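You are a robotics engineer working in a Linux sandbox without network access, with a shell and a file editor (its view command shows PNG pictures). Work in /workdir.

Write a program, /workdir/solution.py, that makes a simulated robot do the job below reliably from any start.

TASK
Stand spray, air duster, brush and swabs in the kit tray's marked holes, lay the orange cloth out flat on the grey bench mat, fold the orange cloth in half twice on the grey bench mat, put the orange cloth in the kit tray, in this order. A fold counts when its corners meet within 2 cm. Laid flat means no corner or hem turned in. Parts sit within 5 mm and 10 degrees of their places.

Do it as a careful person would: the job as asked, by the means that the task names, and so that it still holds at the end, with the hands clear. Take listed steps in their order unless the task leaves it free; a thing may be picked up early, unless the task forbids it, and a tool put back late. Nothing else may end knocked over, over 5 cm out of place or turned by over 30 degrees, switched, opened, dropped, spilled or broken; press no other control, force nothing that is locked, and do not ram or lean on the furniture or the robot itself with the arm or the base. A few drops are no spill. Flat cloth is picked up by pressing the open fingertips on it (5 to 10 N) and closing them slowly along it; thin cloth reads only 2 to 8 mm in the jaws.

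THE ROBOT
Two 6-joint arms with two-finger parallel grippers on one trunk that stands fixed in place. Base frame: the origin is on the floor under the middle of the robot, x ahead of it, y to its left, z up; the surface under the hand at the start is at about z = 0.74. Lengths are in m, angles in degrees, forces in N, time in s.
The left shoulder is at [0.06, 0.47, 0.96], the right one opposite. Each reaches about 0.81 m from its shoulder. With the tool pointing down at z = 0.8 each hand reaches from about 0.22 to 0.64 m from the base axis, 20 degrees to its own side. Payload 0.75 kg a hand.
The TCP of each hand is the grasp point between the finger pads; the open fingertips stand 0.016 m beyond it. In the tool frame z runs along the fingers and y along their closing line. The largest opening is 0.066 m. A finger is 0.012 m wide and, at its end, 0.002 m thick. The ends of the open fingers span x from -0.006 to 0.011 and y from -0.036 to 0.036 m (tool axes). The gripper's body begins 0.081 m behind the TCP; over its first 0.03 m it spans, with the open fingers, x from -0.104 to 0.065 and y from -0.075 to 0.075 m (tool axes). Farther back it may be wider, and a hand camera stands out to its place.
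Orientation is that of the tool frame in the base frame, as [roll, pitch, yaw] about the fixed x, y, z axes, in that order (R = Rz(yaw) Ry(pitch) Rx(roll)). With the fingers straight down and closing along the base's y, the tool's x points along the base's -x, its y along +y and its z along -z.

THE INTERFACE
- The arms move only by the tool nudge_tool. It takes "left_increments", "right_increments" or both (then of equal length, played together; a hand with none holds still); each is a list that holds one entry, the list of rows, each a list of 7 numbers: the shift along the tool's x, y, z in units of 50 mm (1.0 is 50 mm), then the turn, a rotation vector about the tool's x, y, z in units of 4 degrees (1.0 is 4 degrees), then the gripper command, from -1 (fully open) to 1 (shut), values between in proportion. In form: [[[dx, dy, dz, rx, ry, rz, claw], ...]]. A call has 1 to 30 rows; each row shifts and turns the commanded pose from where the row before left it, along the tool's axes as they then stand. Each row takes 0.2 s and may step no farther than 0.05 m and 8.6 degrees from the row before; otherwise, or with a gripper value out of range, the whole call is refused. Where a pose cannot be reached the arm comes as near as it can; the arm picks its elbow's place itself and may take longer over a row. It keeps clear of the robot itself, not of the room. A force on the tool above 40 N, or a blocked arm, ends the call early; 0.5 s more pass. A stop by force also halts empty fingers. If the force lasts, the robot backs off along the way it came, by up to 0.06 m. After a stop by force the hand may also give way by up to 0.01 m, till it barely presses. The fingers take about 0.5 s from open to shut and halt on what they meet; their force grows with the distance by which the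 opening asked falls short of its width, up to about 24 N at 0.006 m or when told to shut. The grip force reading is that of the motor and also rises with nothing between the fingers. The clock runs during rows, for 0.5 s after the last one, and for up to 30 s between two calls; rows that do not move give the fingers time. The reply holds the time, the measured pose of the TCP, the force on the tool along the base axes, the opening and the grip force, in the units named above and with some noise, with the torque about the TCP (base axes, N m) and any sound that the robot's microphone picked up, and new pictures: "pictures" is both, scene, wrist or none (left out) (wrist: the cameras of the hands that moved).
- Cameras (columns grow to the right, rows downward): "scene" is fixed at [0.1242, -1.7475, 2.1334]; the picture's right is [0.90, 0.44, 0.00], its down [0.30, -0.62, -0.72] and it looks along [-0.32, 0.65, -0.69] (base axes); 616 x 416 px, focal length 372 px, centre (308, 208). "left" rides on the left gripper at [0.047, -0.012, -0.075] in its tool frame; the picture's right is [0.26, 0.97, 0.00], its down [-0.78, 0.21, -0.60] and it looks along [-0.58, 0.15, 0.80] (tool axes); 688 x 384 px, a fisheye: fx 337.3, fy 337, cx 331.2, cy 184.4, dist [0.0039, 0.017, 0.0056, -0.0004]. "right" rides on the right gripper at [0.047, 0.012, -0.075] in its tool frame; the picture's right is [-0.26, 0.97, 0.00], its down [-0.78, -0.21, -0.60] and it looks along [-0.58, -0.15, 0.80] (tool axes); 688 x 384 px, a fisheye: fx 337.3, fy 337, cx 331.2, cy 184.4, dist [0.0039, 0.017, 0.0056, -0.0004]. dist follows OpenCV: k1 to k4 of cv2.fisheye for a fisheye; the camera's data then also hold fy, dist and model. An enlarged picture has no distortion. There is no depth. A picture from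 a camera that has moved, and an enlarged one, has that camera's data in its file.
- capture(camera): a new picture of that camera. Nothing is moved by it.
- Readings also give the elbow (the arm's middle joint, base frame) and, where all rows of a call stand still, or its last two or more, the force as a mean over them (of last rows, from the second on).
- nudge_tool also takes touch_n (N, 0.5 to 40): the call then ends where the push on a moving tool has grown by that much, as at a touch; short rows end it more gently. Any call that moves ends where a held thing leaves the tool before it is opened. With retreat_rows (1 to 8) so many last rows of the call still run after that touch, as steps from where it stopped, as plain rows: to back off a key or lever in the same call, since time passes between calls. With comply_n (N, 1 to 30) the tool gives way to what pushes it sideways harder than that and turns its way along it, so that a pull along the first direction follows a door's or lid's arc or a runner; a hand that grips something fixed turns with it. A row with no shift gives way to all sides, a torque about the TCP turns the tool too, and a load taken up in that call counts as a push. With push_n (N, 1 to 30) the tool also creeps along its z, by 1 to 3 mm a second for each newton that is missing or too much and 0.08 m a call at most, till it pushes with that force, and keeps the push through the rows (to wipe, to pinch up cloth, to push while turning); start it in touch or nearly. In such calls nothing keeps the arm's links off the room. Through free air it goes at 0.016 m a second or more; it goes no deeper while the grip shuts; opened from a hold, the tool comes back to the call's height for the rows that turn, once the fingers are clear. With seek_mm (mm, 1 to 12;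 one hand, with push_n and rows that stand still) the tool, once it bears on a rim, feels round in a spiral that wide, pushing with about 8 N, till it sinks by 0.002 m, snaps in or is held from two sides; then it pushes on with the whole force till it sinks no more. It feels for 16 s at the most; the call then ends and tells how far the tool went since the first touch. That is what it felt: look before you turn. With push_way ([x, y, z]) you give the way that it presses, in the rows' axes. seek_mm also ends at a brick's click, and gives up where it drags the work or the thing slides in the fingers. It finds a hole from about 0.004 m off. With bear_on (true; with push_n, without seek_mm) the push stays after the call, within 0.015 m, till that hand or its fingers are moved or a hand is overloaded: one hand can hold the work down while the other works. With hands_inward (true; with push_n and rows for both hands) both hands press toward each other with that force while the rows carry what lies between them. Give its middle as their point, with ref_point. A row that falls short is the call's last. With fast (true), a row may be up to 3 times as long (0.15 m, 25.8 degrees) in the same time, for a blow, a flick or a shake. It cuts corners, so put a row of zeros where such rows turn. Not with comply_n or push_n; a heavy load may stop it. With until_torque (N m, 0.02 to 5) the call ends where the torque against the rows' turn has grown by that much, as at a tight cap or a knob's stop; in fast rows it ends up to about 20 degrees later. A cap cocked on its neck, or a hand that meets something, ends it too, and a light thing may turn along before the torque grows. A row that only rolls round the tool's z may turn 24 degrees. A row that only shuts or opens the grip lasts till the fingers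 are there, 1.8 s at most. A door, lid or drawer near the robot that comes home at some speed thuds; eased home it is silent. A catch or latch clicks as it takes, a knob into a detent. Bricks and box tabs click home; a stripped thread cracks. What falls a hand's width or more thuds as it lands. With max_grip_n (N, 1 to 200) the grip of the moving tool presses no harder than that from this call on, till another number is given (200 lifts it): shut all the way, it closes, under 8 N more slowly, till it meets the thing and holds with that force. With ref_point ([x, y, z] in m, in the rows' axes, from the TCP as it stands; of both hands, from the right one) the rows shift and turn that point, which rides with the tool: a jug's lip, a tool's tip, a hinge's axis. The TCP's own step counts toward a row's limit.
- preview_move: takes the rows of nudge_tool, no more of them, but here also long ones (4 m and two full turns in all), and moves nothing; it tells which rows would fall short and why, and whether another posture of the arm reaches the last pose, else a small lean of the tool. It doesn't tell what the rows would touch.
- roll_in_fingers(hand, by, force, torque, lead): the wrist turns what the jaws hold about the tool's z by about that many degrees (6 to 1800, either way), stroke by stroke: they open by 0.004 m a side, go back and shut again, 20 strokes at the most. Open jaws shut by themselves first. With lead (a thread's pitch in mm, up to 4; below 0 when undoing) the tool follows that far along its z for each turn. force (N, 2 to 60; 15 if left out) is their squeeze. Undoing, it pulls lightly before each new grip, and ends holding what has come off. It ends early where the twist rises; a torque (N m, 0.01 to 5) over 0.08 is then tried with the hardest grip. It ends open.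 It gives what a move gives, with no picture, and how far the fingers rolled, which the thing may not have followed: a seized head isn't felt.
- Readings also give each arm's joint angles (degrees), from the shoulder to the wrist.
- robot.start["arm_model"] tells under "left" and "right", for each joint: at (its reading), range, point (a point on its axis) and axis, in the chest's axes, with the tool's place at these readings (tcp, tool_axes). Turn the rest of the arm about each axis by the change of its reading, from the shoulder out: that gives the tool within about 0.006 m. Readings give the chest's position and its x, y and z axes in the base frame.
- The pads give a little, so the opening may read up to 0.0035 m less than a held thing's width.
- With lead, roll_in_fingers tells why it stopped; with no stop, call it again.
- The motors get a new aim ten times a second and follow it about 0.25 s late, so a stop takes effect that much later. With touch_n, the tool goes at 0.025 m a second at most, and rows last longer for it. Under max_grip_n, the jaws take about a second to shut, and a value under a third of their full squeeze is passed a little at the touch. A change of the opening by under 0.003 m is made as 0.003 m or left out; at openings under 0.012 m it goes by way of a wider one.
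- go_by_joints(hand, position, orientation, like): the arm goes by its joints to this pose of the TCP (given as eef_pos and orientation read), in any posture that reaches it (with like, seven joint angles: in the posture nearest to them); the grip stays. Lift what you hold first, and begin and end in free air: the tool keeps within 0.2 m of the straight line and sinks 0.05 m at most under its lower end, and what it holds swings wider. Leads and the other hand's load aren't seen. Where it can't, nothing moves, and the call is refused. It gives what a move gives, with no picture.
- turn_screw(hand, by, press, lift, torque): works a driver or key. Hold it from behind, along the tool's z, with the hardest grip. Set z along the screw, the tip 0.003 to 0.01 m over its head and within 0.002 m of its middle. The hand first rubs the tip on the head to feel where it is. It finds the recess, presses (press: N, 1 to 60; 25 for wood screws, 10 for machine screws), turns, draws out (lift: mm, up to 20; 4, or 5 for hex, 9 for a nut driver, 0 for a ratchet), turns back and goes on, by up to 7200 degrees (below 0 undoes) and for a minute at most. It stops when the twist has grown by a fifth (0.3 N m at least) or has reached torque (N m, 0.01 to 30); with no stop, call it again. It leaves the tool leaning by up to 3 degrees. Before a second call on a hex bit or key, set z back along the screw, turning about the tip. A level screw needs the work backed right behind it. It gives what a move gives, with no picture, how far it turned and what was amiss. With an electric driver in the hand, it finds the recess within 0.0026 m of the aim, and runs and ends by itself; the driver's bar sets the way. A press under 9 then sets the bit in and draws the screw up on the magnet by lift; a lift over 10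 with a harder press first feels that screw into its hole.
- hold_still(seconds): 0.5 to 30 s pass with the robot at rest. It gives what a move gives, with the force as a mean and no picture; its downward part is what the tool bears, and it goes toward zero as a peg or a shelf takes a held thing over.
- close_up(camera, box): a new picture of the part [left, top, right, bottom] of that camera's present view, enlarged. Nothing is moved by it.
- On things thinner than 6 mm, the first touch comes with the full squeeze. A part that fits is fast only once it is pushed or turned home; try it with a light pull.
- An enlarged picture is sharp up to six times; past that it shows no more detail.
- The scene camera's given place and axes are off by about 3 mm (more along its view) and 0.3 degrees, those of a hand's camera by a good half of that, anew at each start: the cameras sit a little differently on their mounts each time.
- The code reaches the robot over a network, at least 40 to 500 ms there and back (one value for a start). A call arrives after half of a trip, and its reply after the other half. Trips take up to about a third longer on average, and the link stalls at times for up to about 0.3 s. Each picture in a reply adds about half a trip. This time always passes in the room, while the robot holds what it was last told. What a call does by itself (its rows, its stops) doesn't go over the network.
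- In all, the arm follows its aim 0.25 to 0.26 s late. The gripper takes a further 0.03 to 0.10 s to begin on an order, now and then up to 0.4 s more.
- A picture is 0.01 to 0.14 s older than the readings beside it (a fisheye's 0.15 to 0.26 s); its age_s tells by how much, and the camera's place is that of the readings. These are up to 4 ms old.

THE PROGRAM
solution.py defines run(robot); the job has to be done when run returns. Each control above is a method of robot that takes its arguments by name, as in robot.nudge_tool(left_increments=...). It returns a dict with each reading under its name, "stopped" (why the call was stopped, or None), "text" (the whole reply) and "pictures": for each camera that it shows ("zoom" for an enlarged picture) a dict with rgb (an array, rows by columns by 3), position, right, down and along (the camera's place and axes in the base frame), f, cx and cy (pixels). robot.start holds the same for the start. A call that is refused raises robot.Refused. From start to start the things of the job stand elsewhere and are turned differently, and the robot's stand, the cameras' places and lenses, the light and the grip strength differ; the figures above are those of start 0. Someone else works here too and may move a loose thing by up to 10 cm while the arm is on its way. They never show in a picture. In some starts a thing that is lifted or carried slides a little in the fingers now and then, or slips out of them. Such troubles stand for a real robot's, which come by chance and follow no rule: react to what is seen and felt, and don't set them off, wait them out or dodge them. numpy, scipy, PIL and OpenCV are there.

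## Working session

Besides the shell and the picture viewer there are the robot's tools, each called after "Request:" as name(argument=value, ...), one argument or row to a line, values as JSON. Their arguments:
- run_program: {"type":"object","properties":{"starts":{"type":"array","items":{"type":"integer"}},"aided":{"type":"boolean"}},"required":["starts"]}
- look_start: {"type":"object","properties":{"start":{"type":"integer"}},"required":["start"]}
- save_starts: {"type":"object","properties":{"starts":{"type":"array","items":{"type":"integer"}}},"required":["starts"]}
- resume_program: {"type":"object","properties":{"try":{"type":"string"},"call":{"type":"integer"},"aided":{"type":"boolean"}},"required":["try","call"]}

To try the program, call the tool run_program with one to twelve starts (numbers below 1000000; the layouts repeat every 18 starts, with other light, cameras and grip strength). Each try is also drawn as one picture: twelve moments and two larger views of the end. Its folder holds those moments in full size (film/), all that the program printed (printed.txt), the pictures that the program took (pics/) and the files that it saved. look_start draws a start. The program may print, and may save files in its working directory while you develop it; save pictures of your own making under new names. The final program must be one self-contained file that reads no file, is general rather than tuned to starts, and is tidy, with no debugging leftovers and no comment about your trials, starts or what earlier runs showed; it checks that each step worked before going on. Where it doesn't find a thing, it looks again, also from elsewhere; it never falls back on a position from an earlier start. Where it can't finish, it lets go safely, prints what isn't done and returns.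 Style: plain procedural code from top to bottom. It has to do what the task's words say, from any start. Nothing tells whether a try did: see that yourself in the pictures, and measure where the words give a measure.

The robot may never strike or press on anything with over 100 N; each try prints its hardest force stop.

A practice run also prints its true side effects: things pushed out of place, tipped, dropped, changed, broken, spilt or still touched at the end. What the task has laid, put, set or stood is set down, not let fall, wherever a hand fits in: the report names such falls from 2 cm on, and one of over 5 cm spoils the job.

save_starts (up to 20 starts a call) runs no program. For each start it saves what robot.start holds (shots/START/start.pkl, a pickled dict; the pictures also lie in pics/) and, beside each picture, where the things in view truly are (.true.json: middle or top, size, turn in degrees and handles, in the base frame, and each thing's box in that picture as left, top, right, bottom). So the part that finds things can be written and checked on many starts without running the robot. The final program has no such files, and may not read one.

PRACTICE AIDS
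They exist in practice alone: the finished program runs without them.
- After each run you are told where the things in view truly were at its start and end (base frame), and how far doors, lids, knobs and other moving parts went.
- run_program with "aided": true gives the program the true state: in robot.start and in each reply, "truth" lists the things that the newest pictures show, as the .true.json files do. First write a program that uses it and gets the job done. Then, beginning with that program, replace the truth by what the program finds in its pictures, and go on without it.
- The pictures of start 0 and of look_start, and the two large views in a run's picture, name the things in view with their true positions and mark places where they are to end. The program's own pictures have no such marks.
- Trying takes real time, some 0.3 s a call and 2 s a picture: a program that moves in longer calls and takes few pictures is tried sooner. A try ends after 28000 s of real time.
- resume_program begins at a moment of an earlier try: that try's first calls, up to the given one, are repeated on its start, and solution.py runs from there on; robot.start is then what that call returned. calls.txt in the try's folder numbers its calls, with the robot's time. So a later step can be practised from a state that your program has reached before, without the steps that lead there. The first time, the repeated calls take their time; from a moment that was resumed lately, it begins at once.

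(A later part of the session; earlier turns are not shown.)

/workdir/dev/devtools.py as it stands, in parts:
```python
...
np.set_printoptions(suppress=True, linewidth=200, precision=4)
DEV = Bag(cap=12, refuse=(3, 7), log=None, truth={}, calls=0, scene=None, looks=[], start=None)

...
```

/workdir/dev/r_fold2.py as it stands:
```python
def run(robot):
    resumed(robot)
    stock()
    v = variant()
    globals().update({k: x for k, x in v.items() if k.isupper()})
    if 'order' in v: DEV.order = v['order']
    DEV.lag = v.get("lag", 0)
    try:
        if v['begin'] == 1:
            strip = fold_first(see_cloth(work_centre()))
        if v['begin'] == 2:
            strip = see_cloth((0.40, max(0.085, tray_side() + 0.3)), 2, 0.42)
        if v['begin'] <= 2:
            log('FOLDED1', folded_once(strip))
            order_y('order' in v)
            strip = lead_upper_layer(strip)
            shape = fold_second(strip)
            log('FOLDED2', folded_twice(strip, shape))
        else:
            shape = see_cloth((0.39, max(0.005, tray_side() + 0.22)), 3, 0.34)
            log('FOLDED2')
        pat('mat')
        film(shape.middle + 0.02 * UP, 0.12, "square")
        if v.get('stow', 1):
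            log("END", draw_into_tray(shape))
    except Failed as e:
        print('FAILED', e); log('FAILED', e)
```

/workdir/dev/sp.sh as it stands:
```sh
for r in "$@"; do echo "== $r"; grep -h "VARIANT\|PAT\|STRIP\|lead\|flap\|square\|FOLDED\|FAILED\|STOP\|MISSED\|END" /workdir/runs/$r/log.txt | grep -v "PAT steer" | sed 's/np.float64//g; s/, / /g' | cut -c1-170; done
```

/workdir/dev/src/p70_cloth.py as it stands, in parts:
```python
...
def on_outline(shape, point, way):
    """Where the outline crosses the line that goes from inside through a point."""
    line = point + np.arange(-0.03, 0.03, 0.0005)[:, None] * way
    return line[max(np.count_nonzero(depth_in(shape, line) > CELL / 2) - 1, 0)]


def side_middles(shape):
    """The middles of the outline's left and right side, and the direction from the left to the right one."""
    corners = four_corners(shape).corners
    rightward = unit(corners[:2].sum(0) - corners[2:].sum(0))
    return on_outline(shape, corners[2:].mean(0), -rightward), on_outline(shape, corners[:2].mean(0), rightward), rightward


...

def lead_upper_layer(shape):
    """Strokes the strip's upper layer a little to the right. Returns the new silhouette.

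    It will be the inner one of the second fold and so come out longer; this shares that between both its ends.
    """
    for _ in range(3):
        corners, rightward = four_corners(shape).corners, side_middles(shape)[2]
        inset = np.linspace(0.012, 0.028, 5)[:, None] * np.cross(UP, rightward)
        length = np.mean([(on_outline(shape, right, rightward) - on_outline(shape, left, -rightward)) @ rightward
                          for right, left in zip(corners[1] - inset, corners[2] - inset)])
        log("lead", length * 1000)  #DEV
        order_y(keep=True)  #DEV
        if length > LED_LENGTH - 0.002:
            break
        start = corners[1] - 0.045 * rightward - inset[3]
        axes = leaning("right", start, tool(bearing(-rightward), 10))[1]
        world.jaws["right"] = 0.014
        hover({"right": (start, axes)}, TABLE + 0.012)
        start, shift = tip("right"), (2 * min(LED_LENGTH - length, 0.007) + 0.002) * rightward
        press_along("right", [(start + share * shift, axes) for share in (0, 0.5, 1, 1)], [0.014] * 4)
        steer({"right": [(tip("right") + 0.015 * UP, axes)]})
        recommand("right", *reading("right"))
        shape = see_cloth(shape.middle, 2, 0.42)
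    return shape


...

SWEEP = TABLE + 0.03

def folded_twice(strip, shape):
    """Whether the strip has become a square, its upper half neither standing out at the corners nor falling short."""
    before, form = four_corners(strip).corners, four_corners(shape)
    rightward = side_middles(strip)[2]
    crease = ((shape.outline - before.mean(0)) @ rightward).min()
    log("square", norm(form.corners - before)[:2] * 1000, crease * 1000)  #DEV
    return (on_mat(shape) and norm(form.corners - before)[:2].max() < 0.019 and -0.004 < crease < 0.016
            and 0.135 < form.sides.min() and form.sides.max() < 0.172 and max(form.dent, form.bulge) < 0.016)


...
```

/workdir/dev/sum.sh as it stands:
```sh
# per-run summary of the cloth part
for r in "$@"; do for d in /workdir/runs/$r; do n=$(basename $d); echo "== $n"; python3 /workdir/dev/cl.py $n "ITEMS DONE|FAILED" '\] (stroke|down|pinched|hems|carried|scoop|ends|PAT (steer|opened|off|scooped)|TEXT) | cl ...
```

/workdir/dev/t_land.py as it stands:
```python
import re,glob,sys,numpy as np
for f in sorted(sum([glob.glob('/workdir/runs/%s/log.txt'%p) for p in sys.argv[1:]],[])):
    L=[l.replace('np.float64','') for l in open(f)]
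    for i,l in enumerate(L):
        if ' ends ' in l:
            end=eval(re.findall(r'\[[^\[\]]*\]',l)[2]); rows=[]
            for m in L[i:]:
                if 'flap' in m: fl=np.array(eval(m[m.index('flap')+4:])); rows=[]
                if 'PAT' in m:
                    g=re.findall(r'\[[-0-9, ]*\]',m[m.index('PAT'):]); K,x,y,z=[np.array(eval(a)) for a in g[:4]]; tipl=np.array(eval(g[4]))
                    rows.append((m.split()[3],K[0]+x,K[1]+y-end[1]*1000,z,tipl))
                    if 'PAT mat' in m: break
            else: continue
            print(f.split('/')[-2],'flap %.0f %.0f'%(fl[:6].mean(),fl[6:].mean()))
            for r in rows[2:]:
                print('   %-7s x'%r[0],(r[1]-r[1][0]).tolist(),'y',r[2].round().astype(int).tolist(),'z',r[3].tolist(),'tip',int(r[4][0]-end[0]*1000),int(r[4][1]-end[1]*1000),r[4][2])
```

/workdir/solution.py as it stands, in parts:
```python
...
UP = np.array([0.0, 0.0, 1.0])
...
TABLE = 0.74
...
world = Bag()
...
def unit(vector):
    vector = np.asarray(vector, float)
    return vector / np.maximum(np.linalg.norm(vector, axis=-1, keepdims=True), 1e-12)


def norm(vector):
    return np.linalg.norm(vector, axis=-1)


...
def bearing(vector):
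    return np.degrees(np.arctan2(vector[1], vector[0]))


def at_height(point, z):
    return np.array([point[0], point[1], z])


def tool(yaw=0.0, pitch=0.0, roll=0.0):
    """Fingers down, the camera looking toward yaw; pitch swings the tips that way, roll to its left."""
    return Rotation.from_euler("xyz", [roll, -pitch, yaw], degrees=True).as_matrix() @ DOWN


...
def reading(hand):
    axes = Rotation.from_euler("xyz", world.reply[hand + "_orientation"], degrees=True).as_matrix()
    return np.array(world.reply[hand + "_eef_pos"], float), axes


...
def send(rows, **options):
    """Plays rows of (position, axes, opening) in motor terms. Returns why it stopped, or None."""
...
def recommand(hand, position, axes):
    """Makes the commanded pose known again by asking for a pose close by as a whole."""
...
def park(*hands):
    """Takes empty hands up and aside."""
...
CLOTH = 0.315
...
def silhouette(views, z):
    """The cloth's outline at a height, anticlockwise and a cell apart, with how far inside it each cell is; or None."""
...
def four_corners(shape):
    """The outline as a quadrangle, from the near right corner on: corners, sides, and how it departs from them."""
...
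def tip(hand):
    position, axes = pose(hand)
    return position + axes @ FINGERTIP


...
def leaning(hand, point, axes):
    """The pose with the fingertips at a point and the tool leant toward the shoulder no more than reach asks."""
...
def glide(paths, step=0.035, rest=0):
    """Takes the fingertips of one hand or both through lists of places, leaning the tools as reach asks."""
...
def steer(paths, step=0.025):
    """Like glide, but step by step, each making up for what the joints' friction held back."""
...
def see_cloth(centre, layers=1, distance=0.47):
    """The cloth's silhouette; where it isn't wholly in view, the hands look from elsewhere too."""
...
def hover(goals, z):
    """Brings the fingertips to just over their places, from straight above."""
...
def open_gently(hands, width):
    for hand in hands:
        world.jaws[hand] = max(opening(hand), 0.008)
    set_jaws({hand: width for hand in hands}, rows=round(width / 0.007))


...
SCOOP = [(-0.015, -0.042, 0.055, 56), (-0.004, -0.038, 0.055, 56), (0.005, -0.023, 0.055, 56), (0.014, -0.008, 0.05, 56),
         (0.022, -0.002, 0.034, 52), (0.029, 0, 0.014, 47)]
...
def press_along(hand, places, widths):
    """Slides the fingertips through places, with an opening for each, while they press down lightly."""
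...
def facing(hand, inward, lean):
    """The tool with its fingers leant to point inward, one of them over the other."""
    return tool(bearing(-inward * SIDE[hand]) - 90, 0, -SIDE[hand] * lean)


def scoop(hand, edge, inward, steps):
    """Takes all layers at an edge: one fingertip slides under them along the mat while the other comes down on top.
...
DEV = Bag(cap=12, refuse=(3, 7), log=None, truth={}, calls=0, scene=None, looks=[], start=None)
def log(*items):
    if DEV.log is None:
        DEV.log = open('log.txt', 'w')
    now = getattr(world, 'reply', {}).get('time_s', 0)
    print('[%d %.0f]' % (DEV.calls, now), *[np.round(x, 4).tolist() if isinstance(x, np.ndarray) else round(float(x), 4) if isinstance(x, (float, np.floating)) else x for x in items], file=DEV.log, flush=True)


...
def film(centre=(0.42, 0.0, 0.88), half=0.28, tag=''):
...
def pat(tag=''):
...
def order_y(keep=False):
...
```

View /workdir/pics/m.png

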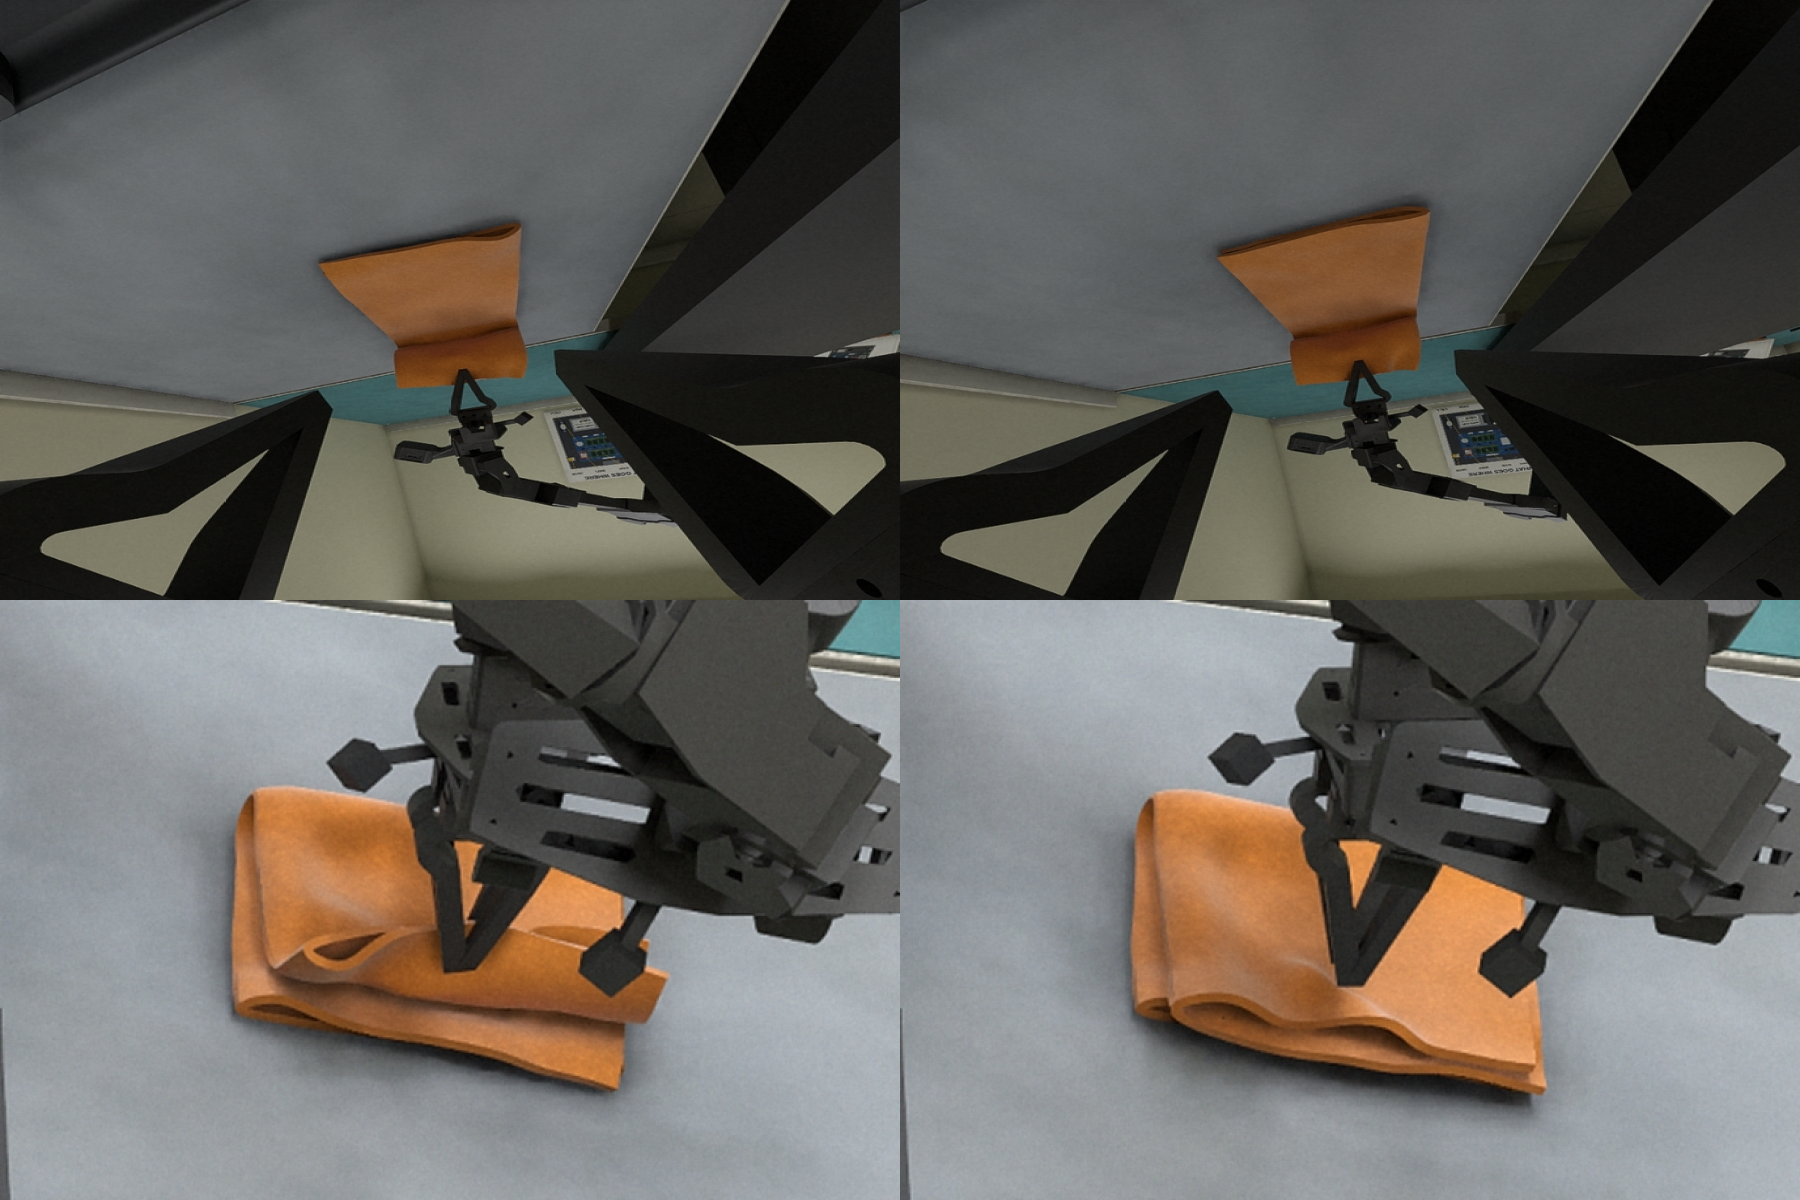

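```bash
cd /workdir; for f in runs/11[47]_*/log.txt runs/121_*/log.txt runs/126_*/log.txt; do grep -h "PAT off\|PAT mat" $f | awk '/PAT off/{o=$0} /PAT mat/{match(o,/SPREAD [0-9]+ [0-9.]+ [0-9.]+/); a=substr(o,RSTART,RLENGTH); match($0,/SPREAD [0-9]+ [0-9.]+ [0-9.]+/); print a, "->", substr($0,RSTART,RLENGTH)}'; done; python3 dev/t_land.py "117_*" "114_*" | grep -v "steer\|off"
```

```text
SPREAD 19 0.26 0.773 -> SPREAD 16 0.27 0.774
SPREAD 28 0.27 0.796 -> SPREAD 28 0.28 0.776
SPREAD 19 0.28 0.772 -> SPREAD 19 0.28 0.772
SPREAD 18 0.27 0.796 -> SPREAD 18 0.27 0.773
SPREAD 13 0.26 0.774 -> SPREAD 13 0.26 0.774
SPREAD 13 0.27 0.773 -> SPREAD 13 0.27 0.772
SPREAD 18 0.27 0.775 -> SPREAD 18 0.27 0.772
SPREAD 16 0.25 0.794 -> SPREAD 16 0.26 0.776
SPREAD 21 0.27 0.778 -> SPREAD 20 0.27 0.772
SPREAD 23 0.28 0.777 -> SPREAD 23 0.28 0.773
SPREAD 36 0.28 0.78 -> SPREAD 36 0.28 0.772
SPREAD 17 0.27 0.774 -> SPREAD 17 0.27 0.772
SPREAD 24 0.28 0.769 -> SPREAD 24 0.28 0.769
SPREAD 20 0.27 0.782 -> SPREAD 20 0.27 0.775
SPREAD 42 0.28 0.777 -> SPREAD 42 0.28 0.773
SPREAD 15 0.27 0.769 -> SPREAD 15 0.27 0.769
SPREAD 18 0.27 0.782 -> SPREAD 18 0.28 0.775
SPREAD 17 0.27 0.775 -> SPREAD 17 0.27 0.77
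SPREAD 13 0.27 0.768 -> SPREAD 13 0.27 0.768
SPREAD 15 0.27 0.773 -> SPREAD 15 0.27 0.772
SPREAD 15 0.27 0.774 -> SPREAD 15 0.27 0.773
SPREAD 17 0.27 0.775 -> SPREAD 17 0.27 0.771
SPREAD 15 0.27 0.777 -> SPREAD 15 0.27 0.772
SPREAD 23 0.27 0.772 -> SPREAD 23 0.27 0.771
114_start12 flap 27 33
   opened  x [0, 1, -2, -11] y [-1, 3, 8, 21] z [3, 9, 52, 49] tip 1 33 764
   mat     x [0, 2, -1, -5] y [-1, 3, -13, -2] z [3, 8, 17, 25] tip -18 177 966
117_start0 flap 32 18
   opened  x [0, 0, 4, -8] y [-2, 1, -3, 9] z [3, 8, 53, 51] tip -2 29 758
   mat     x [0, 0, 3, 2] y [-3, 0, -28, -10] z [3, 8, 8, 19] tip -25 174 971
117_start11 flap 33 31
   opened  x [0, 0, -14, -23] y [2, 1, 9, 60] z [3, 10, 52, 52] tip -4 37 766
   mat     x [0, 0, -12, -13] y [1, 0, -12, 7] z [3, 11, 18, 25] tip -34 168 975
117_start16 flap 30 31
   opened  x [0, 5, -6, -14] y [6, -2, -2, 50] z [3, 8, 45, 51] tip -4 38 765
   mat     x [0, 5, -4, -10] y [6, 0, -12, 4] z [3, 8, 16, 24] tip -30 173 972
117_start16 flap 29 25
   opened  x [0, 5, -6, -26] y [0, -1, -3, 73] z [3, 12, 30, 51] tip 0 37 763
   mat     x [0, 5, -4, -4] y [0, -1, -6, 7] z [3, 13, 14, 21] tip -27 172 973
117_start2 flap 29 26
   opened  x [0, 2, -4, -7] y [-4, -3, 0, 10] z [3, 15, 46, 43] tip 0 32 765
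   mat     x [0, 3, -3, -5] y [-4, -3, -13, 0] z [3, 13, 14, 22] tip -20 177 968
117_start3 flap 30 34
   opened  x [0, 3, -2, -9] y [5, 1, -1, 12] z [3, 9, 44, 43] tip 0 36 765
   mat     x [0, 2, -2, -8] y [5, 1, -13, 2] z [3, 9, 16, 27] tip -26 175 970
117_start5 flap 28 21
   opened  x [0, 5, 1, -7] y [-2, -2, -6, 17] z [3, 8, 37, 49] tip -1 30 764
   mat     x [0, 4, -1, -4] y [-2, -2, -14, 2] z [3, 8, 14, 24] tip -29 172 972
117_start9 flap 29 31
   opened  x [0, 2, 12, -15] y [8, 7, 14, 63] z [3, 8, 32, 57] tip 1 36 761
   mat     x [0, 2, 15, 3] y [8, 7, 11, 27] z [3, 8, 20, 25] tip -26 173 969
```

```bash
cd /workdir; python3 - <<'E'
p='dev/src/p70_cloth.py'; s=open(p).read()
a=s.index("def lead_upper_layer"); b=s.index("SWEEP = TABLE + 0.03")
new='''def strip_ends(shape):
    """The strip's left and right end, a little way in from its far hems."""
    corners, rightward = four_corners(shape).corners, side_middles(shape)[2]
    insets = np.linspace(0.012, 0.028, 5)[:, None] * np.cross(UP, rightward)
    return [np.mean([on_outline(shape, point, way) for point in corner - insets], 0)
            for corner, way in ((corners[2], -rightward), (corners[1], rightward))]


def lead_upper_layer(shape):
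    """Strokes the strip's upper layer a little to the right. Returns the new silhouette.

    It will be the inner one of the second fold and so come out longer; this shares that between both its ends.
    """
    hand, width = "right", 0.014
    for _ in range(3):
        left, right = strip_ends(shape)
        rightward, short = unit(right - left), CLOTH + LEAD - norm(right - left)
        log("lead", norm(right - left) * 1000, right)  #DEV
        order_y(keep=True)  #DEV
        if short < 0.002:
            break
        start = right - 0.045 * rightward - 0.004 * np.cross(UP, rightward)
        axes = leaning(hand, start, tool(bearing(-rightward), 10))[1]
        world.jaws[hand] = width
        hover({hand: (start, axes)}, TABLE + 0.012)
        # The pressed fingertips stray toward the shoulder, so they aim a little ahead.
        start, shift = tip(hand), (2 * min(short, 0.006) + 0.004) * (rightward + 0.3 * np.cross(UP, rightward))
        press_along(hand, [(start + share * shift, axes) for share in (0, 0.5, 1, 1)], [width] * 4)
        height = world.command[hand][0][2]
        send({hand: [(at_height(reading(hand)[0], height + rise), world.command[hand][1], width) for rise in (0.003, 0.012, 0.025)]})
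        pat("lifted")  #DEV
        recommand(hand, *reading(hand))
        shape = see_cloth(shape.middle, 2, 0.42)
    return shape


LEAD = 0.0115
# The way of the fingertips that carry the strip's left end over: how far before its right end, z, and the tool's lean.
OVER = [(0.277, 0.78, 38), (0.24, 0.815, 22), (0.165, 0.835, 15), (0.114, 0.815, 10), (0.066, 0.785, 5), (0.044, 0.765, 0)]
OFF = [(0.015, 0.775, 0), (-0.003, 0.82, 0)]


def fold_second(shape):
    """Folds the strip's left half over the right one. Returns the square's silhouette."""
    def along(way):
        return {"left": [(at_height(end - before * rightward, z), facing("left", rightward, lean)) for before, z, lean in way]}

    start, _, rightward = side_middles(shape)
    park("right")
    scoop("left", start, rightward, SCOOP)
    end = tip("left") + (strip_ends(shape)[1] - tip("left")) @ rightward * rightward + 0.002 * np.cross(UP, rightward)
    log("ends", start, end)  #DEV
    pat("scooped")  #DEV
    steer(along(OVER), 0.03)
    film(end + [0, 0.06, 0.04], 0.13)  #DEV
    open_gently(["left"], 0.03)
    pat("opened")  #DEV
    glide(along(OFF), 0.015)
    pat("off")  #DEV
    corner, axes = end - 0.04 * np.cross(UP, rightward), tool(bearing(-rightward) - 180)
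    world.jaws["left"] = 0.045
    glide({"left": [(at_height(corner - 0.075 * rightward, z), axes) for z in (0.83, SWEEP + 0.006)]}, 0.03)
    steer({"left": [(at_height(corner - before * rightward, SWEEP), axes) for before in (0.06, 0.0)]}, 0.02)
    return see_cloth(end - 0.08 * rightward, 3, 0.34)


'''
s=s[:a]+new+s[b:]
open(p,'w').write(s)
E
python3 dev/build.py solution.py dev/r_fold2.py; echo "dict(begin=2)" > dev/queue.txt
```

```text
(no output)
```

Request:
resume_program(
  try="121_start12",
  call=289,
  aided=true,
)

```text
start 12: the program ran to its end; ended at 609 s after 107 calls; force stops 0; side effects: none; picture: runs/127_start12/film.png
truly, at the start (base frame, m): screen spray bottle middle [0.428, 0.122, 0.795], turned -157.0 degrees; air duster can middle [0.564, 0.149, 0.802], turned 89.0 degrees; keyboard brush middle [0.396, 0.191, 0.788], turned -76.0 degrees; swab tube middle [0.319, 0.071, 0.783], turned 22.0 degrees; orange cloth middle [0.421, -0.092, 0.76], its own corners [[0.321, -0.07, 0.767], [0.424, -0.109, 0.743], [0.498, -0.231, 0.743], [0.48, 0.042, 0.743]], 36% lying open; grey bench mat top [0.534, -0.148, 0.74], turned -90.0 degrees; kit tray top [0.365, -0.39, 0.744], turned -90.0 degrees; kit tray middle [0.405, -0.39, 0.757], turned -90.0 degrees
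truly, at the end (base frame, m): screen spray bottle middle [0.52, -0.312, 0.799], turned -139.0 degrees; air duster can middle [0.521, -0.367, 0.806], turned -26.0 degrees; keyboard brush middle [0.522, -0.421, 0.792], turned 40.0 degrees; swab tube middle [0.523, -0.471, 0.787], turned 33.0 degrees; orange cloth middle [0.36, -0.4, 0.758], its own corners [[0.432, -0.467, 0.768], [0.438, -0.462, 0.747], [0.436, -0.48, 0.747], [0.437, -0.478, 0.76]], 25% lying open; grey bench mat top [0.534, -0.148, 0.74], turned -90.0 degrees; kit tray top [0.365, -0.39, 0.744], turned -90.0 degrees; kit tray middle [0.405, -0.39, 0.757], turned -90.0 degrees; key cap middle [0.325, -0.627, 0.757], turned 0.0 degrees; key cap middle [0.365, -0.627, 0.757], turned -90.0 degrees; key cap middle [0.405, -0.627, 0.757], turned -90.0 degrees; key cap middle [0.325, -0.665, 0.757], turned -90.0 degrees; key cap middle [0.445, -0.627, 0.757], turned -90.0 degrees; key cap middle [0.365, -0.665, 0.757], turned -90.0 degrees; key cap middle [0.405, -0.665, 0.757], turned 0.0 degrees; key cap middle [0.485, -0.627, 0.757], turned -90.0 degrees
```

```bash
cd /workdir; sh dev/sp.sh $(ls runs | tail -1); cat runs/$(ls runs | tail -1)/printed.txt | tail
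```

```text
== 127_start12
[2 433] VARIANT dict(begin=2)
[5 434] FOLDED1 True
[5 434] STRIP upper-lower right [4 -1 5] left [4 0 6] ORDER [1 2 3 0]
[5 434] lead 321.7779 [0.4495 -0.1119 0.74]
[5 434] STRIP upper-lower right [4 -1 5] left [4 0 6] ORDER [1 2 3 0]
[9 444] PAT press 9.5 K [467 50 746] x [-2 3 2 -2] y [-157 -158 158 158] z [3 8 9 3] SPREAD 316 0.49 0.767 tips [[355 194 1048] [444 -67 745]]
[10 446] PAT press 3.8 K [467 50 746] x [-2 2 2 -2] y [-158 -159 159 158] z [3 8 9 3] SPREAD 318 0.5 0.767 tips [[355 194 1048] [443 -69 746]]
[11 449] PAT press 5.1 K [467 46 745] x [-2 -2 7 -2] y [-154 -162 154 162] z [3 7 7 3] SPREAD 324 0.51 0.767 tips [[355 194 1048] [440 -76 746]]
[12 451] PAT press 4.8 K [468 43 746] x [-2 -4 9 -3] y [-151 -164 151 165] z [3 8 8 3] SPREAD 329 0.51 0.768 tips [[355 194 1048] [441 -81 746]]
[13 452] PAT lifted K [467 43 744] x [-2 -5 10 -3] y [-151 -166 151 165] z [3 3 8 3] SPREAD 331 0.52 0.769 tips [[355 194 1048] [436 -87 755]]
[17 458] lead 329.4194 [0.4421 -0.1236 0.74]
[17 458] STRIP upper-lower right [-3 -15 0] left [13 -15 5] ORDER [1 2 3 0]
[22 469] PAT press 4.6 K [467 43 744] x [-2 -5 10 -3] y [-151 -166 151 165] z [3 3 8 3] SPREAD 331 0.52 0.769 tips [[364 207 766] [319 -301 1018]]
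[23 471] PAT press 7.9 K [467 43 744] x [-2 -5 10 -3] y [-151 -166 151 165] z [3 3 8 3] SPREAD 331 0.52 0.769 tips [[367 205 765] [319 -301 1018]]
[24 474] PAT press 0.6 K [467 43 744] x [-2 -5 10 -2] y [-151 -166 151 165] z [3 3 8 3] SPREAD 331 0.51 0.766 tips [[376 180 767] [319 -301 1018]]
[25 477] PAT press 1.0 K [468 42 744] x [-3 -6 11 -2] y [-150 -165 150 165] z [3 3 8 3] SPREAD 330 0.51 0.766 tips [[394 176 765] [319 -301 1018]]
[26 479] PAT press 9.2 K [468 42 744] x [-3 -6 11 -2] y [-150 -165 150 165] z [3 3 8 3] SPREAD 330 0.51 0.766 tips [[400 177 756] [319 -300 1018]]
[27 481] PAT press 8.8 K [468 42 744] x [-3 -6 10 -2] y [-150 -165 150 165] z [3 3 8 3] SPREAD 330 0.51 0.766 tips [[404 173 747] [319 -300 1018]]
[30 486] PAT scooped K [466 42 744] x [-1 -4 8 -3] y [-150 -165 151 165] z [3 3 6 3] SPREAD 330 0.51 0.771 tips [[403 170 751] [319 -300 1018]]
[45 512] PAT opened K [462 -112 757] x [3 1 2 -6] y [5 -10 -2 8] z [3 3 29 32] SPREAD 19 0.27 0.796 tips [[393 -78 763] [319 -301 1019]]
[46 515] PAT off K [462 -117 752] x [3 0 2 -6] y [9 -6 -4 2] z [3 3 16 24] SPREAD 15 0.27 0.768 tips [[385 -114 786] [319 -301 1019]]
[55 531] square [4.0 3.9667] -3.4676
[55 531] FOLDED2 True
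[55 531] PAT mat K [462 -117 752] x [3 0 2 -6] y [9 -6 -4 2] z [3 3 16 24] SPREAD 15 0.26 0.77 tips [[374 58 965] [369 -140 977]]
[56 531] square cloth [[0.456 -0.115 0.764] [0.465 -0.108 0.743] [0.462 -0.123 0.743] [0.464 -0.121 0.756]] 0.26 0.77
[67 557] PAT press 5.4 K [462 -117 752] x [3 0 2 -6] y [9 -6 -4 2] z [3 3 16 24] SPREAD 15 0.26 0.77 tips [[320 300 1016] [348 -104 765]]
[68 559] PAT press 3.7 K [462 -117 752] x [3 0 2 -6] y [9 -6 -4 2] z [3 3 16 24] SPREAD 15 0.26 0.77 tips [[320 300 1016] [349 -97 767]]
[69 561] PAT press 11.3 K [462 -117 752] x [3 0 2 -6] y [9 -6 -4 2] z [3 3 16 24] SPREAD 15 0.27 0.77 tips [[320 300 1016] [361 -88 768]]
[70 564] PAT press 6.9 K [462 -117 752] x [3 0 2 -6] y [9 -6 -4 2] z [3 4 15 24] SPREAD 15 0.27 0.77 tips [[320 300 1016] [383 -79 768]]
[71 566] PAT press 1.5 K [462 -116 752] x [3 0 3 -6] y [8 -7 -4 2] z [3 5 16 24] SPREAD 15 0.27 0.777 tips [[320 300 1016] [402 -74 765]]
[72 569] PAT press 6.4 K [462 -116 754] x [3 -1 3 -5] y [8 -7 -4 4] z [3 7 19 29] SPREAD 15 0.27 0.78 tips [[320 300 1016] [411 -74 755]]
[73 571] PAT press 12.5 K [461 -113 760] x [3 -3 3 -3] y [5 -9 -3 8] z [3 12 28 38] SPREAD 17 0.26 0.785 tips [[320 300 1016] [415 -71 747]]
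[76 575] PAT scooped K [460 -107 768] x [1 -3 5 -2] y [1 -12 -4 15] z [4 20 35 53] SPREAD 27 0.25 0.793 tips [[320 300 1016] [416 -69 751]]
[97 599] PAT opened K [435 -463 778] x [2 -2 2 -1] y [2 -12 -2 13] z [10 35 49 57] SPREAD 25 0.24 0.802 tips [[320 301 1017] [386 -419 765]]
[102 605] PAT off K [439 -470 756] x [2 0 1 -4] y [10 -8 -6 5] z [7 7 20 28] SPREAD 18 0.25 0.777 tips [[320 301 1017] [430 -469 795]]
[105 608] PAT end K [439 -470 756] x [2 0 1 -4] y [10 -8 -6 5] z [7 7 20 28] SPREAD 18 0.25 0.777 tips [[320 301 1017] [301 -407 1032]]
[105 608] END True
```

```bash
cd /workdir
python3 - <<'E'
p='dev/src/p70_cloth.py'; s=open(p).read()
s=s.replace("(2 * min(short, 0.006) + 0.004)","(1.5 * min(short, 0.005) + 0.003)").replace("-0.004 < crease < 0.016","-0.011 < crease < 0.014")
open(p,'w').write(s)
E
sed -i 's/refuse=(3, 7)/refuse=()/' dev/devtools.py; sed -i 's/PAT (steer|opened|off|scooped)/PAT (steer|opened|off|scooped|press|lifted)/' dev/sum.sh; python3 dev/build.py solution.py
```

```text
(no output)
```

Request:
run_program(
  starts=[1,4,6,8,10,11,13,14],
  aided=true,
)

```text
start 1: the program ran to its end; ended at 555 s after 394 calls; force stops 0; side effects: none; picture: runs/128_start1/film.png
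truly, at the start (base frame, m): screen spray bottle middle [0.314, 0.157, 0.795], turned 107.0 degrees; air duster can middle [0.245, 0.18, 0.802], turned -127.0 degrees; keyboard brush middle [0.448, 0.263, 0.788], turned -86.0 degrees; swab tube middle [0.531, 0.11, 0.783], turned 111.0 degrees; orange cloth middle [0.376, -0.032, 0.763], its own corners [[0.288, 0.024, 0.752], [0.365, -0.059, 0.742], [0.334, -0.094, 0.794], [0.448, 0.08, 0.743]], 27% lying open; grey bench mat top [0.484, -0.048, 0.74], turned -90.0 degrees; kit tray top [0.315, -0.29, 0.744], turned -90.0 degrees; kit tray middle [0.355, -0.29, 0.757], turned -90.0 degrees
truly, at the end (base frame, m): screen spray bottle middle [0.47, -0.212, 0.799], turned 85.0 degrees; air duster can middle [0.471, -0.269, 0.806], turned -171.0 degrees; keyboard brush middle [0.471, -0.323, 0.792], turned 91.0 degrees; swab tube middle [0.472, -0.37, 0.787], turned -16.0 degrees; orange cloth middle [0.308, -0.301, 0.759], its own corners [[0.381, -0.367, 0.769], [0.379, -0.37, 0.747], [0.377, -0.387, 0.748], [0.383, -0.376, 0.766]], 25% lying open; grey bench mat top [0.484, -0.048, 0.74], turned -90.0 degrees; kit tray top [0.315, -0.29, 0.744], turned -90.0 degrees; kit tray middle [0.355, -0.29, 0.757], turned -90.0 degrees; key cap middle [0.315, -0.527, 0.757], turned -90.0 degrees; key cap middle [0.275, -0.527, 0.757], turned 0.0 degrees; key cap middle [0.355, -0.527, 0.757], turned -90.0 degrees; key cap middle [0.395, -0.527, 0.757], turned -90.0 degrees; key cap middle [0.435, -0.527, 0.757], turned -90.0 degrees; key cap middle [0.315, -0.565, 0.757], turned -90.0 degrees; key cap middle [0.275, -0.565, 0.757], turned -90.0 degrees; key cap middle [0.355, -0.565, 0.757], turned 0.0 degrees

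start 4: the program ran to its end; ended at 702 s after 480 calls; force stops 0; side effects: none; picture: runs/128_start4/film.png
truly, at the start (base frame, m): screen spray bottle middle [0.259, 0.098, 0.795], turned 136.0 degrees; air duster can middle [0.602, 0.207, 0.802], turned -110.0 degrees; keyboard brush middle [0.29, 0.163, 0.788], turned -58.0 degrees; swab tube middle [0.378, 0.142, 0.783], turned -144.0 degrees; orange cloth middle [0.449, -0.031, 0.759], its own corners [[0.348, 0.009, 0.767], [0.433, -0.053, 0.743], [0.527, -0.183, 0.748], [0.535, 0.1, 0.745]], 38% lying open; grey bench mat top [0.484, -0.048, 0.74], turned -90.0 degrees; kit tray top [0.315, -0.29, 0.744], turned -90.0 degrees; kit tray middle [0.355, -0.29, 0.757], turned -90.0 degrees
truly, at the end (base frame, m): screen spray bottle middle [0.473, -0.21, 0.799], turned 87.0 degrees; air duster can middle [0.472, -0.269, 0.806], turned -134.0 degrees; keyboard brush middle [0.47, -0.323, 0.792], turned -68.0 degrees; swab tube middle [0.472, -0.371, 0.787], turned -132.0 degrees; orange cloth middle [0.309, -0.303, 0.757], its own corners [[0.382, -0.381, 0.758], [0.375, -0.368, 0.767], [0.387, -0.37, 0.747], [0.386, -0.384, 0.748]], 27% lying open; grey bench mat top [0.484, -0.048, 0.74], turned -90.0 degrees; kit tray top [0.315, -0.29, 0.744], turned -90.0 degrees; kit tray middle [0.355, -0.29, 0.757], turned -90.0 degrees; key cap middle [0.315, -0.527, 0.757], turned -90.0 degrees; key cap middle [0.275, -0.527, 0.757], turned 0.0 degrees; key cap middle [0.355, -0.527, 0.757], turned -90.0 degrees; key cap middle [0.395, -0.527, 0.757], turned -90.0 degrees; key cap middle [0.435, -0.527, 0.757], turned -90.0 degrees; key cap middle [0.315, -0.565, 0.757], turned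 -90.0 degrees; key cap middle [0.275, -0.565, 0.757], turned -90.0 degrees; key cap middle [0.355, -0.565, 0.757], turned 0.0 degrees

start 6: the program ran to its end; ended at 622 s after 458 calls; force stops 0; side effects: none; picture: runs/128_start6/film.png
truly, at the start (base frame, m): screen spray bottle middle [0.33, 0.199, 0.795], turned -167.0 degrees; air duster can middle [0.64, 0.088, 0.802], turned -39.0 degrees; keyboard brush middle [0.441, 0.181, 0.788], turned -93.0 degrees; swab tube middle [0.494, 0.214, 0.783], turned 85.0 degrees; orange cloth middle [0.451, -0.015, 0.761], its own corners [[0.361, 0.016, 0.746], [0.441, -0.041, 0.743], [0.429, -0.088, 0.793], [0.532, 0.122, 0.743]], 29% lying open; grey bench mat top [0.534, -0.048, 0.74], turned -90.0 degrees; kit tray top [0.365, -0.29, 0.744], turned -90.0 degrees; kit tray middle [0.405, -0.29, 0.757], turned -90.0 degrees
truly, at the end (base frame, m): screen spray bottle middle [0.519, -0.212, 0.799], turned -161.0 degrees; air duster can middle [0.521, -0.269, 0.806], turned -101.0 degrees; keyboard brush middle [0.521, -0.323, 0.792], turned -89.0 degrees; swab tube middle [0.52, -0.37, 0.787], turned 86.0 degrees; orange cloth middle [0.357, -0.3, 0.758], its own corners [[0.433, -0.355, 0.747], [0.435, -0.375, 0.762], [0.433, -0.374, 0.768], [0.427, -0.371, 0.772]], 26% lying open; grey bench mat top [0.534, -0.048, 0.74], turned -90.0 degrees; kit tray top [0.365, -0.29, 0.744], turned -90.0 degrees; kit tray middle [0.405, -0.29, 0.757], turned -90.0 degrees; key cap middle [0.325, -0.527, 0.757], turned 0.0 degrees; key cap middle [0.365, -0.527, 0.757], turned -90.0 degrees; key cap middle [0.405, -0.527, 0.757], turned -90.0 degrees; key cap middle [0.445, -0.527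, 0.757], turned -90.0 degrees; key cap middle [0.325, -0.565, 0.757], turned -90.0 degrees; key cap middle [0.365, -0.565, 0.757], turned -90.0 degrees; key cap middle [0.405, -0.565, 0.757], turned 0.0 degrees; key cap middle [0.485, -0.527, 0.757], turned -90.0 degrees

start 8: the program ran to its end; ended at 764 s after 418 calls; force stops 0; side effects: none; picture: runs/128_start8/film.png
truly, at the start (base frame, m): screen spray bottle middle [0.246, 0.083, 0.795], turned 43.0 degrees; air duster can middle [0.408, 0.184, 0.802], turned 43.0 degrees; keyboard brush middle [0.332, 0.132, 0.788], turned -88.0 degrees; swab tube middle [0.271, 0.254, 0.783], turned 1.0 degrees; orange cloth middle [0.367, -0.063, 0.763], its own corners [[0.271, -0.049, 0.761], [0.366, -0.084, 0.743], [0.464, -0.183, 0.773], [0.426, 0.061, 0.743]], 34% lying open; grey bench mat top [0.484, -0.098, 0.74], turned -90.0 degrees; kit tray top [0.315, -0.34, 0.744], turned -90.0 degrees; kit tray middle [0.355, -0.34, 0.757], turned -90.0 degrees; key cap middle [0.355, -0.577, 0.757], turned -90.0 degrees; key cap middle [0.395, -0.577, 0.757], turned -90.0 degrees; key cap middle [0.315, -0.577, 0.757], turned -90.0 degrees
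truly, at the end (base frame, m): screen spray bottle middle [0.471, -0.261, 0.799], turned -14.0 degrees; air duster can middle [0.472, -0.317, 0.806], turned -68.0 degrees; keyboard brush middle [0.471, -0.373, 0.792], turned -80.0 degrees; swab tube middle [0.471, -0.419, 0.787], turned -59.0 degrees; orange cloth middle [0.314, -0.354, 0.758], its own corners [[0.384, -0.417, 0.775], [0.383, -0.419, 0.747], [0.384, -0.435, 0.75], [0.39, -0.423, 0.757]], 25% lying open; grey bench mat top [0.484, -0.098, 0.74], turned -90.0 degrees; kit tray top [0.315, -0.34, 0.744], turned -90.0 degrees; kit tray middle [0.355, -0.34, 0.757], turned -90.0 degrees; key cap middle [0.315, -0.577, 0.757], turned -90.0 degrees; key cap middle [0.275, -0.577, 0.757], turned 0.0 degrees; key cap middle [0.355, -0.577, 0.757], turned -90.0 degrees; key cap middle [0.395, -0.577, 0.757], turned -90.0 degrees; key cap middle [0.435, -0.577, 0.757], turned -90.0 degrees; key cap middle [0.315, -0.615, 0.757], turned -90.0 degrees; key cap middle [0.275, -0.615, 0.757], turned -90.0 degrees; key cap middle [0.355, -0.615, 0.757], turned 0.0 degrees

start 10: the program ran to its end; ended at 610 s after 462 calls; force stops 0; side effects: none; picture: runs/128_start10/film.png
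truly, at the start (base frame, m): screen spray bottle middle [0.268, 0.224, 0.795], turned 24.0 degrees; air duster can middle [0.538, 0.24, 0.802], turned -37.0 degrees; keyboard brush middle [0.233, 0.14, 0.788], turned -90.0 degrees; swab tube middle [0.422, 0.248, 0.783], turned -153.0 degrees; orange cloth middle [0.395, 0.029, 0.759], its own corners [[0.296, 0.049, 0.743], [0.389, 0.005, 0.743], [0.47, -0.102, 0.743], [0.463, 0.167, 0.743]], 35% lying open; grey bench mat top [0.484, -0.048, 0.74], turned -90.0 degrees; kit tray top [0.315, -0.29, 0.744], turned -90.0 degrees; kit tray middle [0.355, -0.29, 0.757], turned -90.0 degrees
truly, at the end (base frame, m): screen spray bottle middle [0.471, -0.213, 0.799], turned -109.0 degrees; air duster can middle [0.472, -0.268, 0.806], turned -140.0 degrees; keyboard brush middle [0.471, -0.322, 0.792], turned -147.0 degrees; swab tube middle [0.472, -0.37, 0.787], turned 13.0 degrees; orange cloth middle [0.311, -0.302, 0.756], its own corners [[0.384, -0.366, 0.77], [0.388, -0.369, 0.747], [0.388, -0.382, 0.75], [0.39, -0.376, 0.765]], 26% lying open; grey bench mat top [0.484, -0.048, 0.74], turned -90.0 degrees; kit tray top [0.315, -0.29, 0.744], turned -90.0 degrees; kit tray middle [0.355, -0.29, 0.757], turned -90.0 degrees; key cap middle [0.315, -0.527, 0.757], turned -90.0 degrees; key cap middle [0.355, -0.527, 0.757], turned -90.0 degrees; key cap middle [0.275, -0.527, 0.757], turned 0.0 degrees; key cap middle [0.395, -0.527, 0.757], turned -90.0 degrees; key cap middle [0.435, -0.527, 0.757], turned -90.0 degrees; key cap middle [0.315, -0.565, 0.757], turned -90.0 degrees; key cap middle [0.355, -0.565, 0.757], turned 0.0 degrees; key cap middle [0.275, -0.565, 0.757], turned -90.0 degrees

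start 11: the program ran to its end; ended at 1020 s after 697 calls; force stops 0; side effects: none; picture: runs/128_start11/film.png
truly, at the start (base frame, m): screen spray bottle middle [0.29, 0.302, 0.795], turned -54.0 degrees; air duster can middle [0.367, 0.264, 0.802], turned 29.0 degrees; keyboard brush middle [0.23, 0.274, 0.788], turned -114.0 degrees; swab tube middle [0.468, 0.357, 0.783], turned -91.0 degrees; orange cloth middle [0.372, 0.11, 0.762], its own corners [[0.272, 0.152, 0.75], [0.363, 0.085, 0.743], [0.35, 0.027, 0.777], [0.44, 0.232, 0.742]], 30% lying open; grey bench mat top [0.484, 0.052, 0.74], turned -90.0 degrees; kit tray top [0.315, -0.19, 0.744], turned -90.0 degrees; kit tray middle [0.355, -0.19, 0.757], turned -90.0 degrees; key cap middle [0.355, -0.427, 0.757], turned -90.0 degrees
truly, at the end (base frame, m): screen spray bottle middle [0.47, -0.113, 0.799], turned -153.0 degrees; air duster can middle [0.47, -0.168, 0.806], turned -148.0 degrees; keyboard brush middle [0.472, -0.221, 0.792], turned 173.0 degrees; swab tube middle [0.47, -0.269, 0.787], turned -148.0 degrees; orange cloth middle [0.31, -0.2, 0.758], its own corners [[0.377, -0.284, 0.757], [0.377, -0.268, 0.766], [0.383, -0.271, 0.748], [0.374, -0.286, 0.751]], 25% lying open; grey bench mat top [0.484, 0.052, 0.74], turned -90.0 degrees; kit tray top [0.315, -0.19, 0.744], turned -90.0 degrees; key cap middle [0.315, -0.427, 0.757], turned -90.0 degrees; key cap middle [0.355, -0.427, 0.757], turned -90.0 degrees; key cap middle [0.275, -0.427, 0.757], turned 0.0 degrees; key cap middle [0.395, -0.427, 0.757], turned -90.0 degrees; kit tray middle [0.355, -0.19, 0.757], turned -90.0 degrees; key cap middle [0.315, -0.465, 0.757], turned -90.0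 degrees; key cap middle [0.355, -0.465, 0.757], turned 0.0 degrees; key cap middle [0.435, -0.427, 0.757], turned -90.0 degrees; key cap middle [0.275, -0.465, 0.757], turned -90.0 degrees

start 13: the program ran to its end; ended at 1373 s after 866 calls; force stops 0; side effects: none; picture: runs/128_start13/film.png
truly, at the start (base frame, m): screen spray bottle middle [0.257, 0.283, 0.795], turned 1.0 degrees; air duster can middle [0.619, 0.26, 0.802], turned 100.0 degrees; keyboard brush middle [0.357, 0.263, 0.788], turned -66.0 degrees; swab tube middle [0.227, 0.191, 0.783], turned 38.0 degrees; orange cloth middle [0.428, -0.023, 0.76], its own corners [[0.327, 0.003, 0.77], [0.427, -0.042, 0.743], [0.493, -0.153, 0.778], [0.482, 0.118, 0.743]], 35% lying open; grey bench mat top [0.484, -0.048, 0.74], turned -90.0 degrees; kit tray top [0.315, -0.29, 0.744], turned -90.0 degrees; kit tray middle [0.355, -0.29, 0.757], turned -90.0 degrees; key cap middle [0.395, -0.527, 0.757], turned -90.0 degrees; key cap middle [0.355, -0.527, 0.757], turned -90.0 degrees; key cap middle [0.435, -0.527, 0.757], turned -90.0 degrees; key cap middle [0.315, -0.527, 0.757], turned -90.0 degrees; key cap middle [0.275, -0.527, 0.757], turned 0.0 degrees
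truly, at the end (base frame, m): screen spray bottle middle [0.471, -0.213, 0.799], turned -61.0 degrees; air duster can middle [0.471, -0.267, 0.806], turned 41.0 degrees; keyboard brush middle [0.471, -0.322, 0.792], turned 116.0 degrees; swab tube middle [0.471, -0.368, 0.787], turned -54.0 degrees; orange cloth middle [0.314, -0.3, 0.758], its own corners [[0.388, -0.38, 0.766], [0.388, -0.358, 0.776], [0.383, -0.376, 0.752], [0.383, -0.38, 0.757]], 26% lying open; grey bench mat top [0.484, -0.048, 0.74], turned -90.0 degrees; kit tray top [0.315, -0.29, 0.744], turned -90.0 degrees; kit tray middle [0.355, -0.29, 0.757], turned -90.0 degrees; key cap middle [0.315, -0.527, 0.757], turned -90.0 degrees; key cap middle [0.275, -0.527, 0.757], turned 0.0 degrees; key cap middle [0.355, -0.527, 0.757], turned -90.0 degrees; key cap middle [0.395, -0.527, 0.757], turned -90.0 degrees; key cap middle [0.435, -0.527, 0.757], turned -90.0 degrees; key cap middle [0.315, -0.565, 0.757], turned -90.0 degrees; key cap middle [0.275, -0.565, 0.757], turned -90.0 degrees; key cap middle [0.355, -0.565, 0.757], turned 0.0 degrees

start 14: the program ran to its end; ended at 700 s after 430 calls; force stops 0; side effects: none; picture: runs/128_start14/film.png
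truly, at the start (base frame, m): screen spray bottle middle [0.51, 0.263, 0.795], turned 1.0 degrees; air duster can middle [0.292, 0.101, 0.802], turned -144.0 degrees; keyboard brush middle [0.217, 0.145, 0.788], turned -67.0 degrees; swab tube middle [0.383, 0.123, 0.783], turned -39.0 degrees; orange cloth middle [0.465, -0.02, 0.761], its own corners [[0.369, 0.032, 0.758], [0.451, -0.04, 0.743], [0.503, -0.17, 0.743], [0.545, 0.113, 0.743]], 36% lying open; grey bench mat top [0.484, -0.048, 0.74], turned -90.0 degrees; kit tray top [0.315, -0.29, 0.744], turned -90.0 degrees; kit tray middle [0.355, -0.29, 0.757], turned -90.0 degrees
truly, at the end (base frame, m): screen spray bottle middle [0.471, -0.211, 0.799], turned 141.0 degrees; air duster can middle [0.472, -0.268, 0.806], turned -138.0 degrees; keyboard brush middle [0.47, -0.322, 0.792], turned -62.0 degrees; swab tube middle [0.471, -0.371, 0.787], turned -10.0 degrees; orange cloth middle [0.304, -0.301, 0.759], its own corners [[0.371, -0.376, 0.747], [0.365, -0.391, 0.757], [0.374, -0.385, 0.763], [0.372, -0.374, 0.766]], 25% lying open; grey bench mat top [0.484, -0.048, 0.74], turned -90.0 degrees; kit tray top [0.315, -0.29, 0.744], turned -90.0 degrees; kit tray middle [0.355, -0.29, 0.757], turned -90.0 degrees; key cap middle [0.315, -0.527, 0.757], turned -90.0 degrees; key cap middle [0.355, -0.527, 0.757], turned -90.0 degrees; key cap middle [0.275, -0.527, 0.757], turned 0.0 degrees; key cap middle [0.395, -0.527, 0.757], turned -90.0 degrees; key cap middle [0.435, -0.527, 0.757], turned -90.0 degrees; key cap middle [0.315, -0.565, 0.757], turned -90.0 degrees; key cap middle [0.355, -0.565, 0.757], turned 0.0 degrees; key cap middle [0.275, -0.565, 0.757], turned -90.0 degrees
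```

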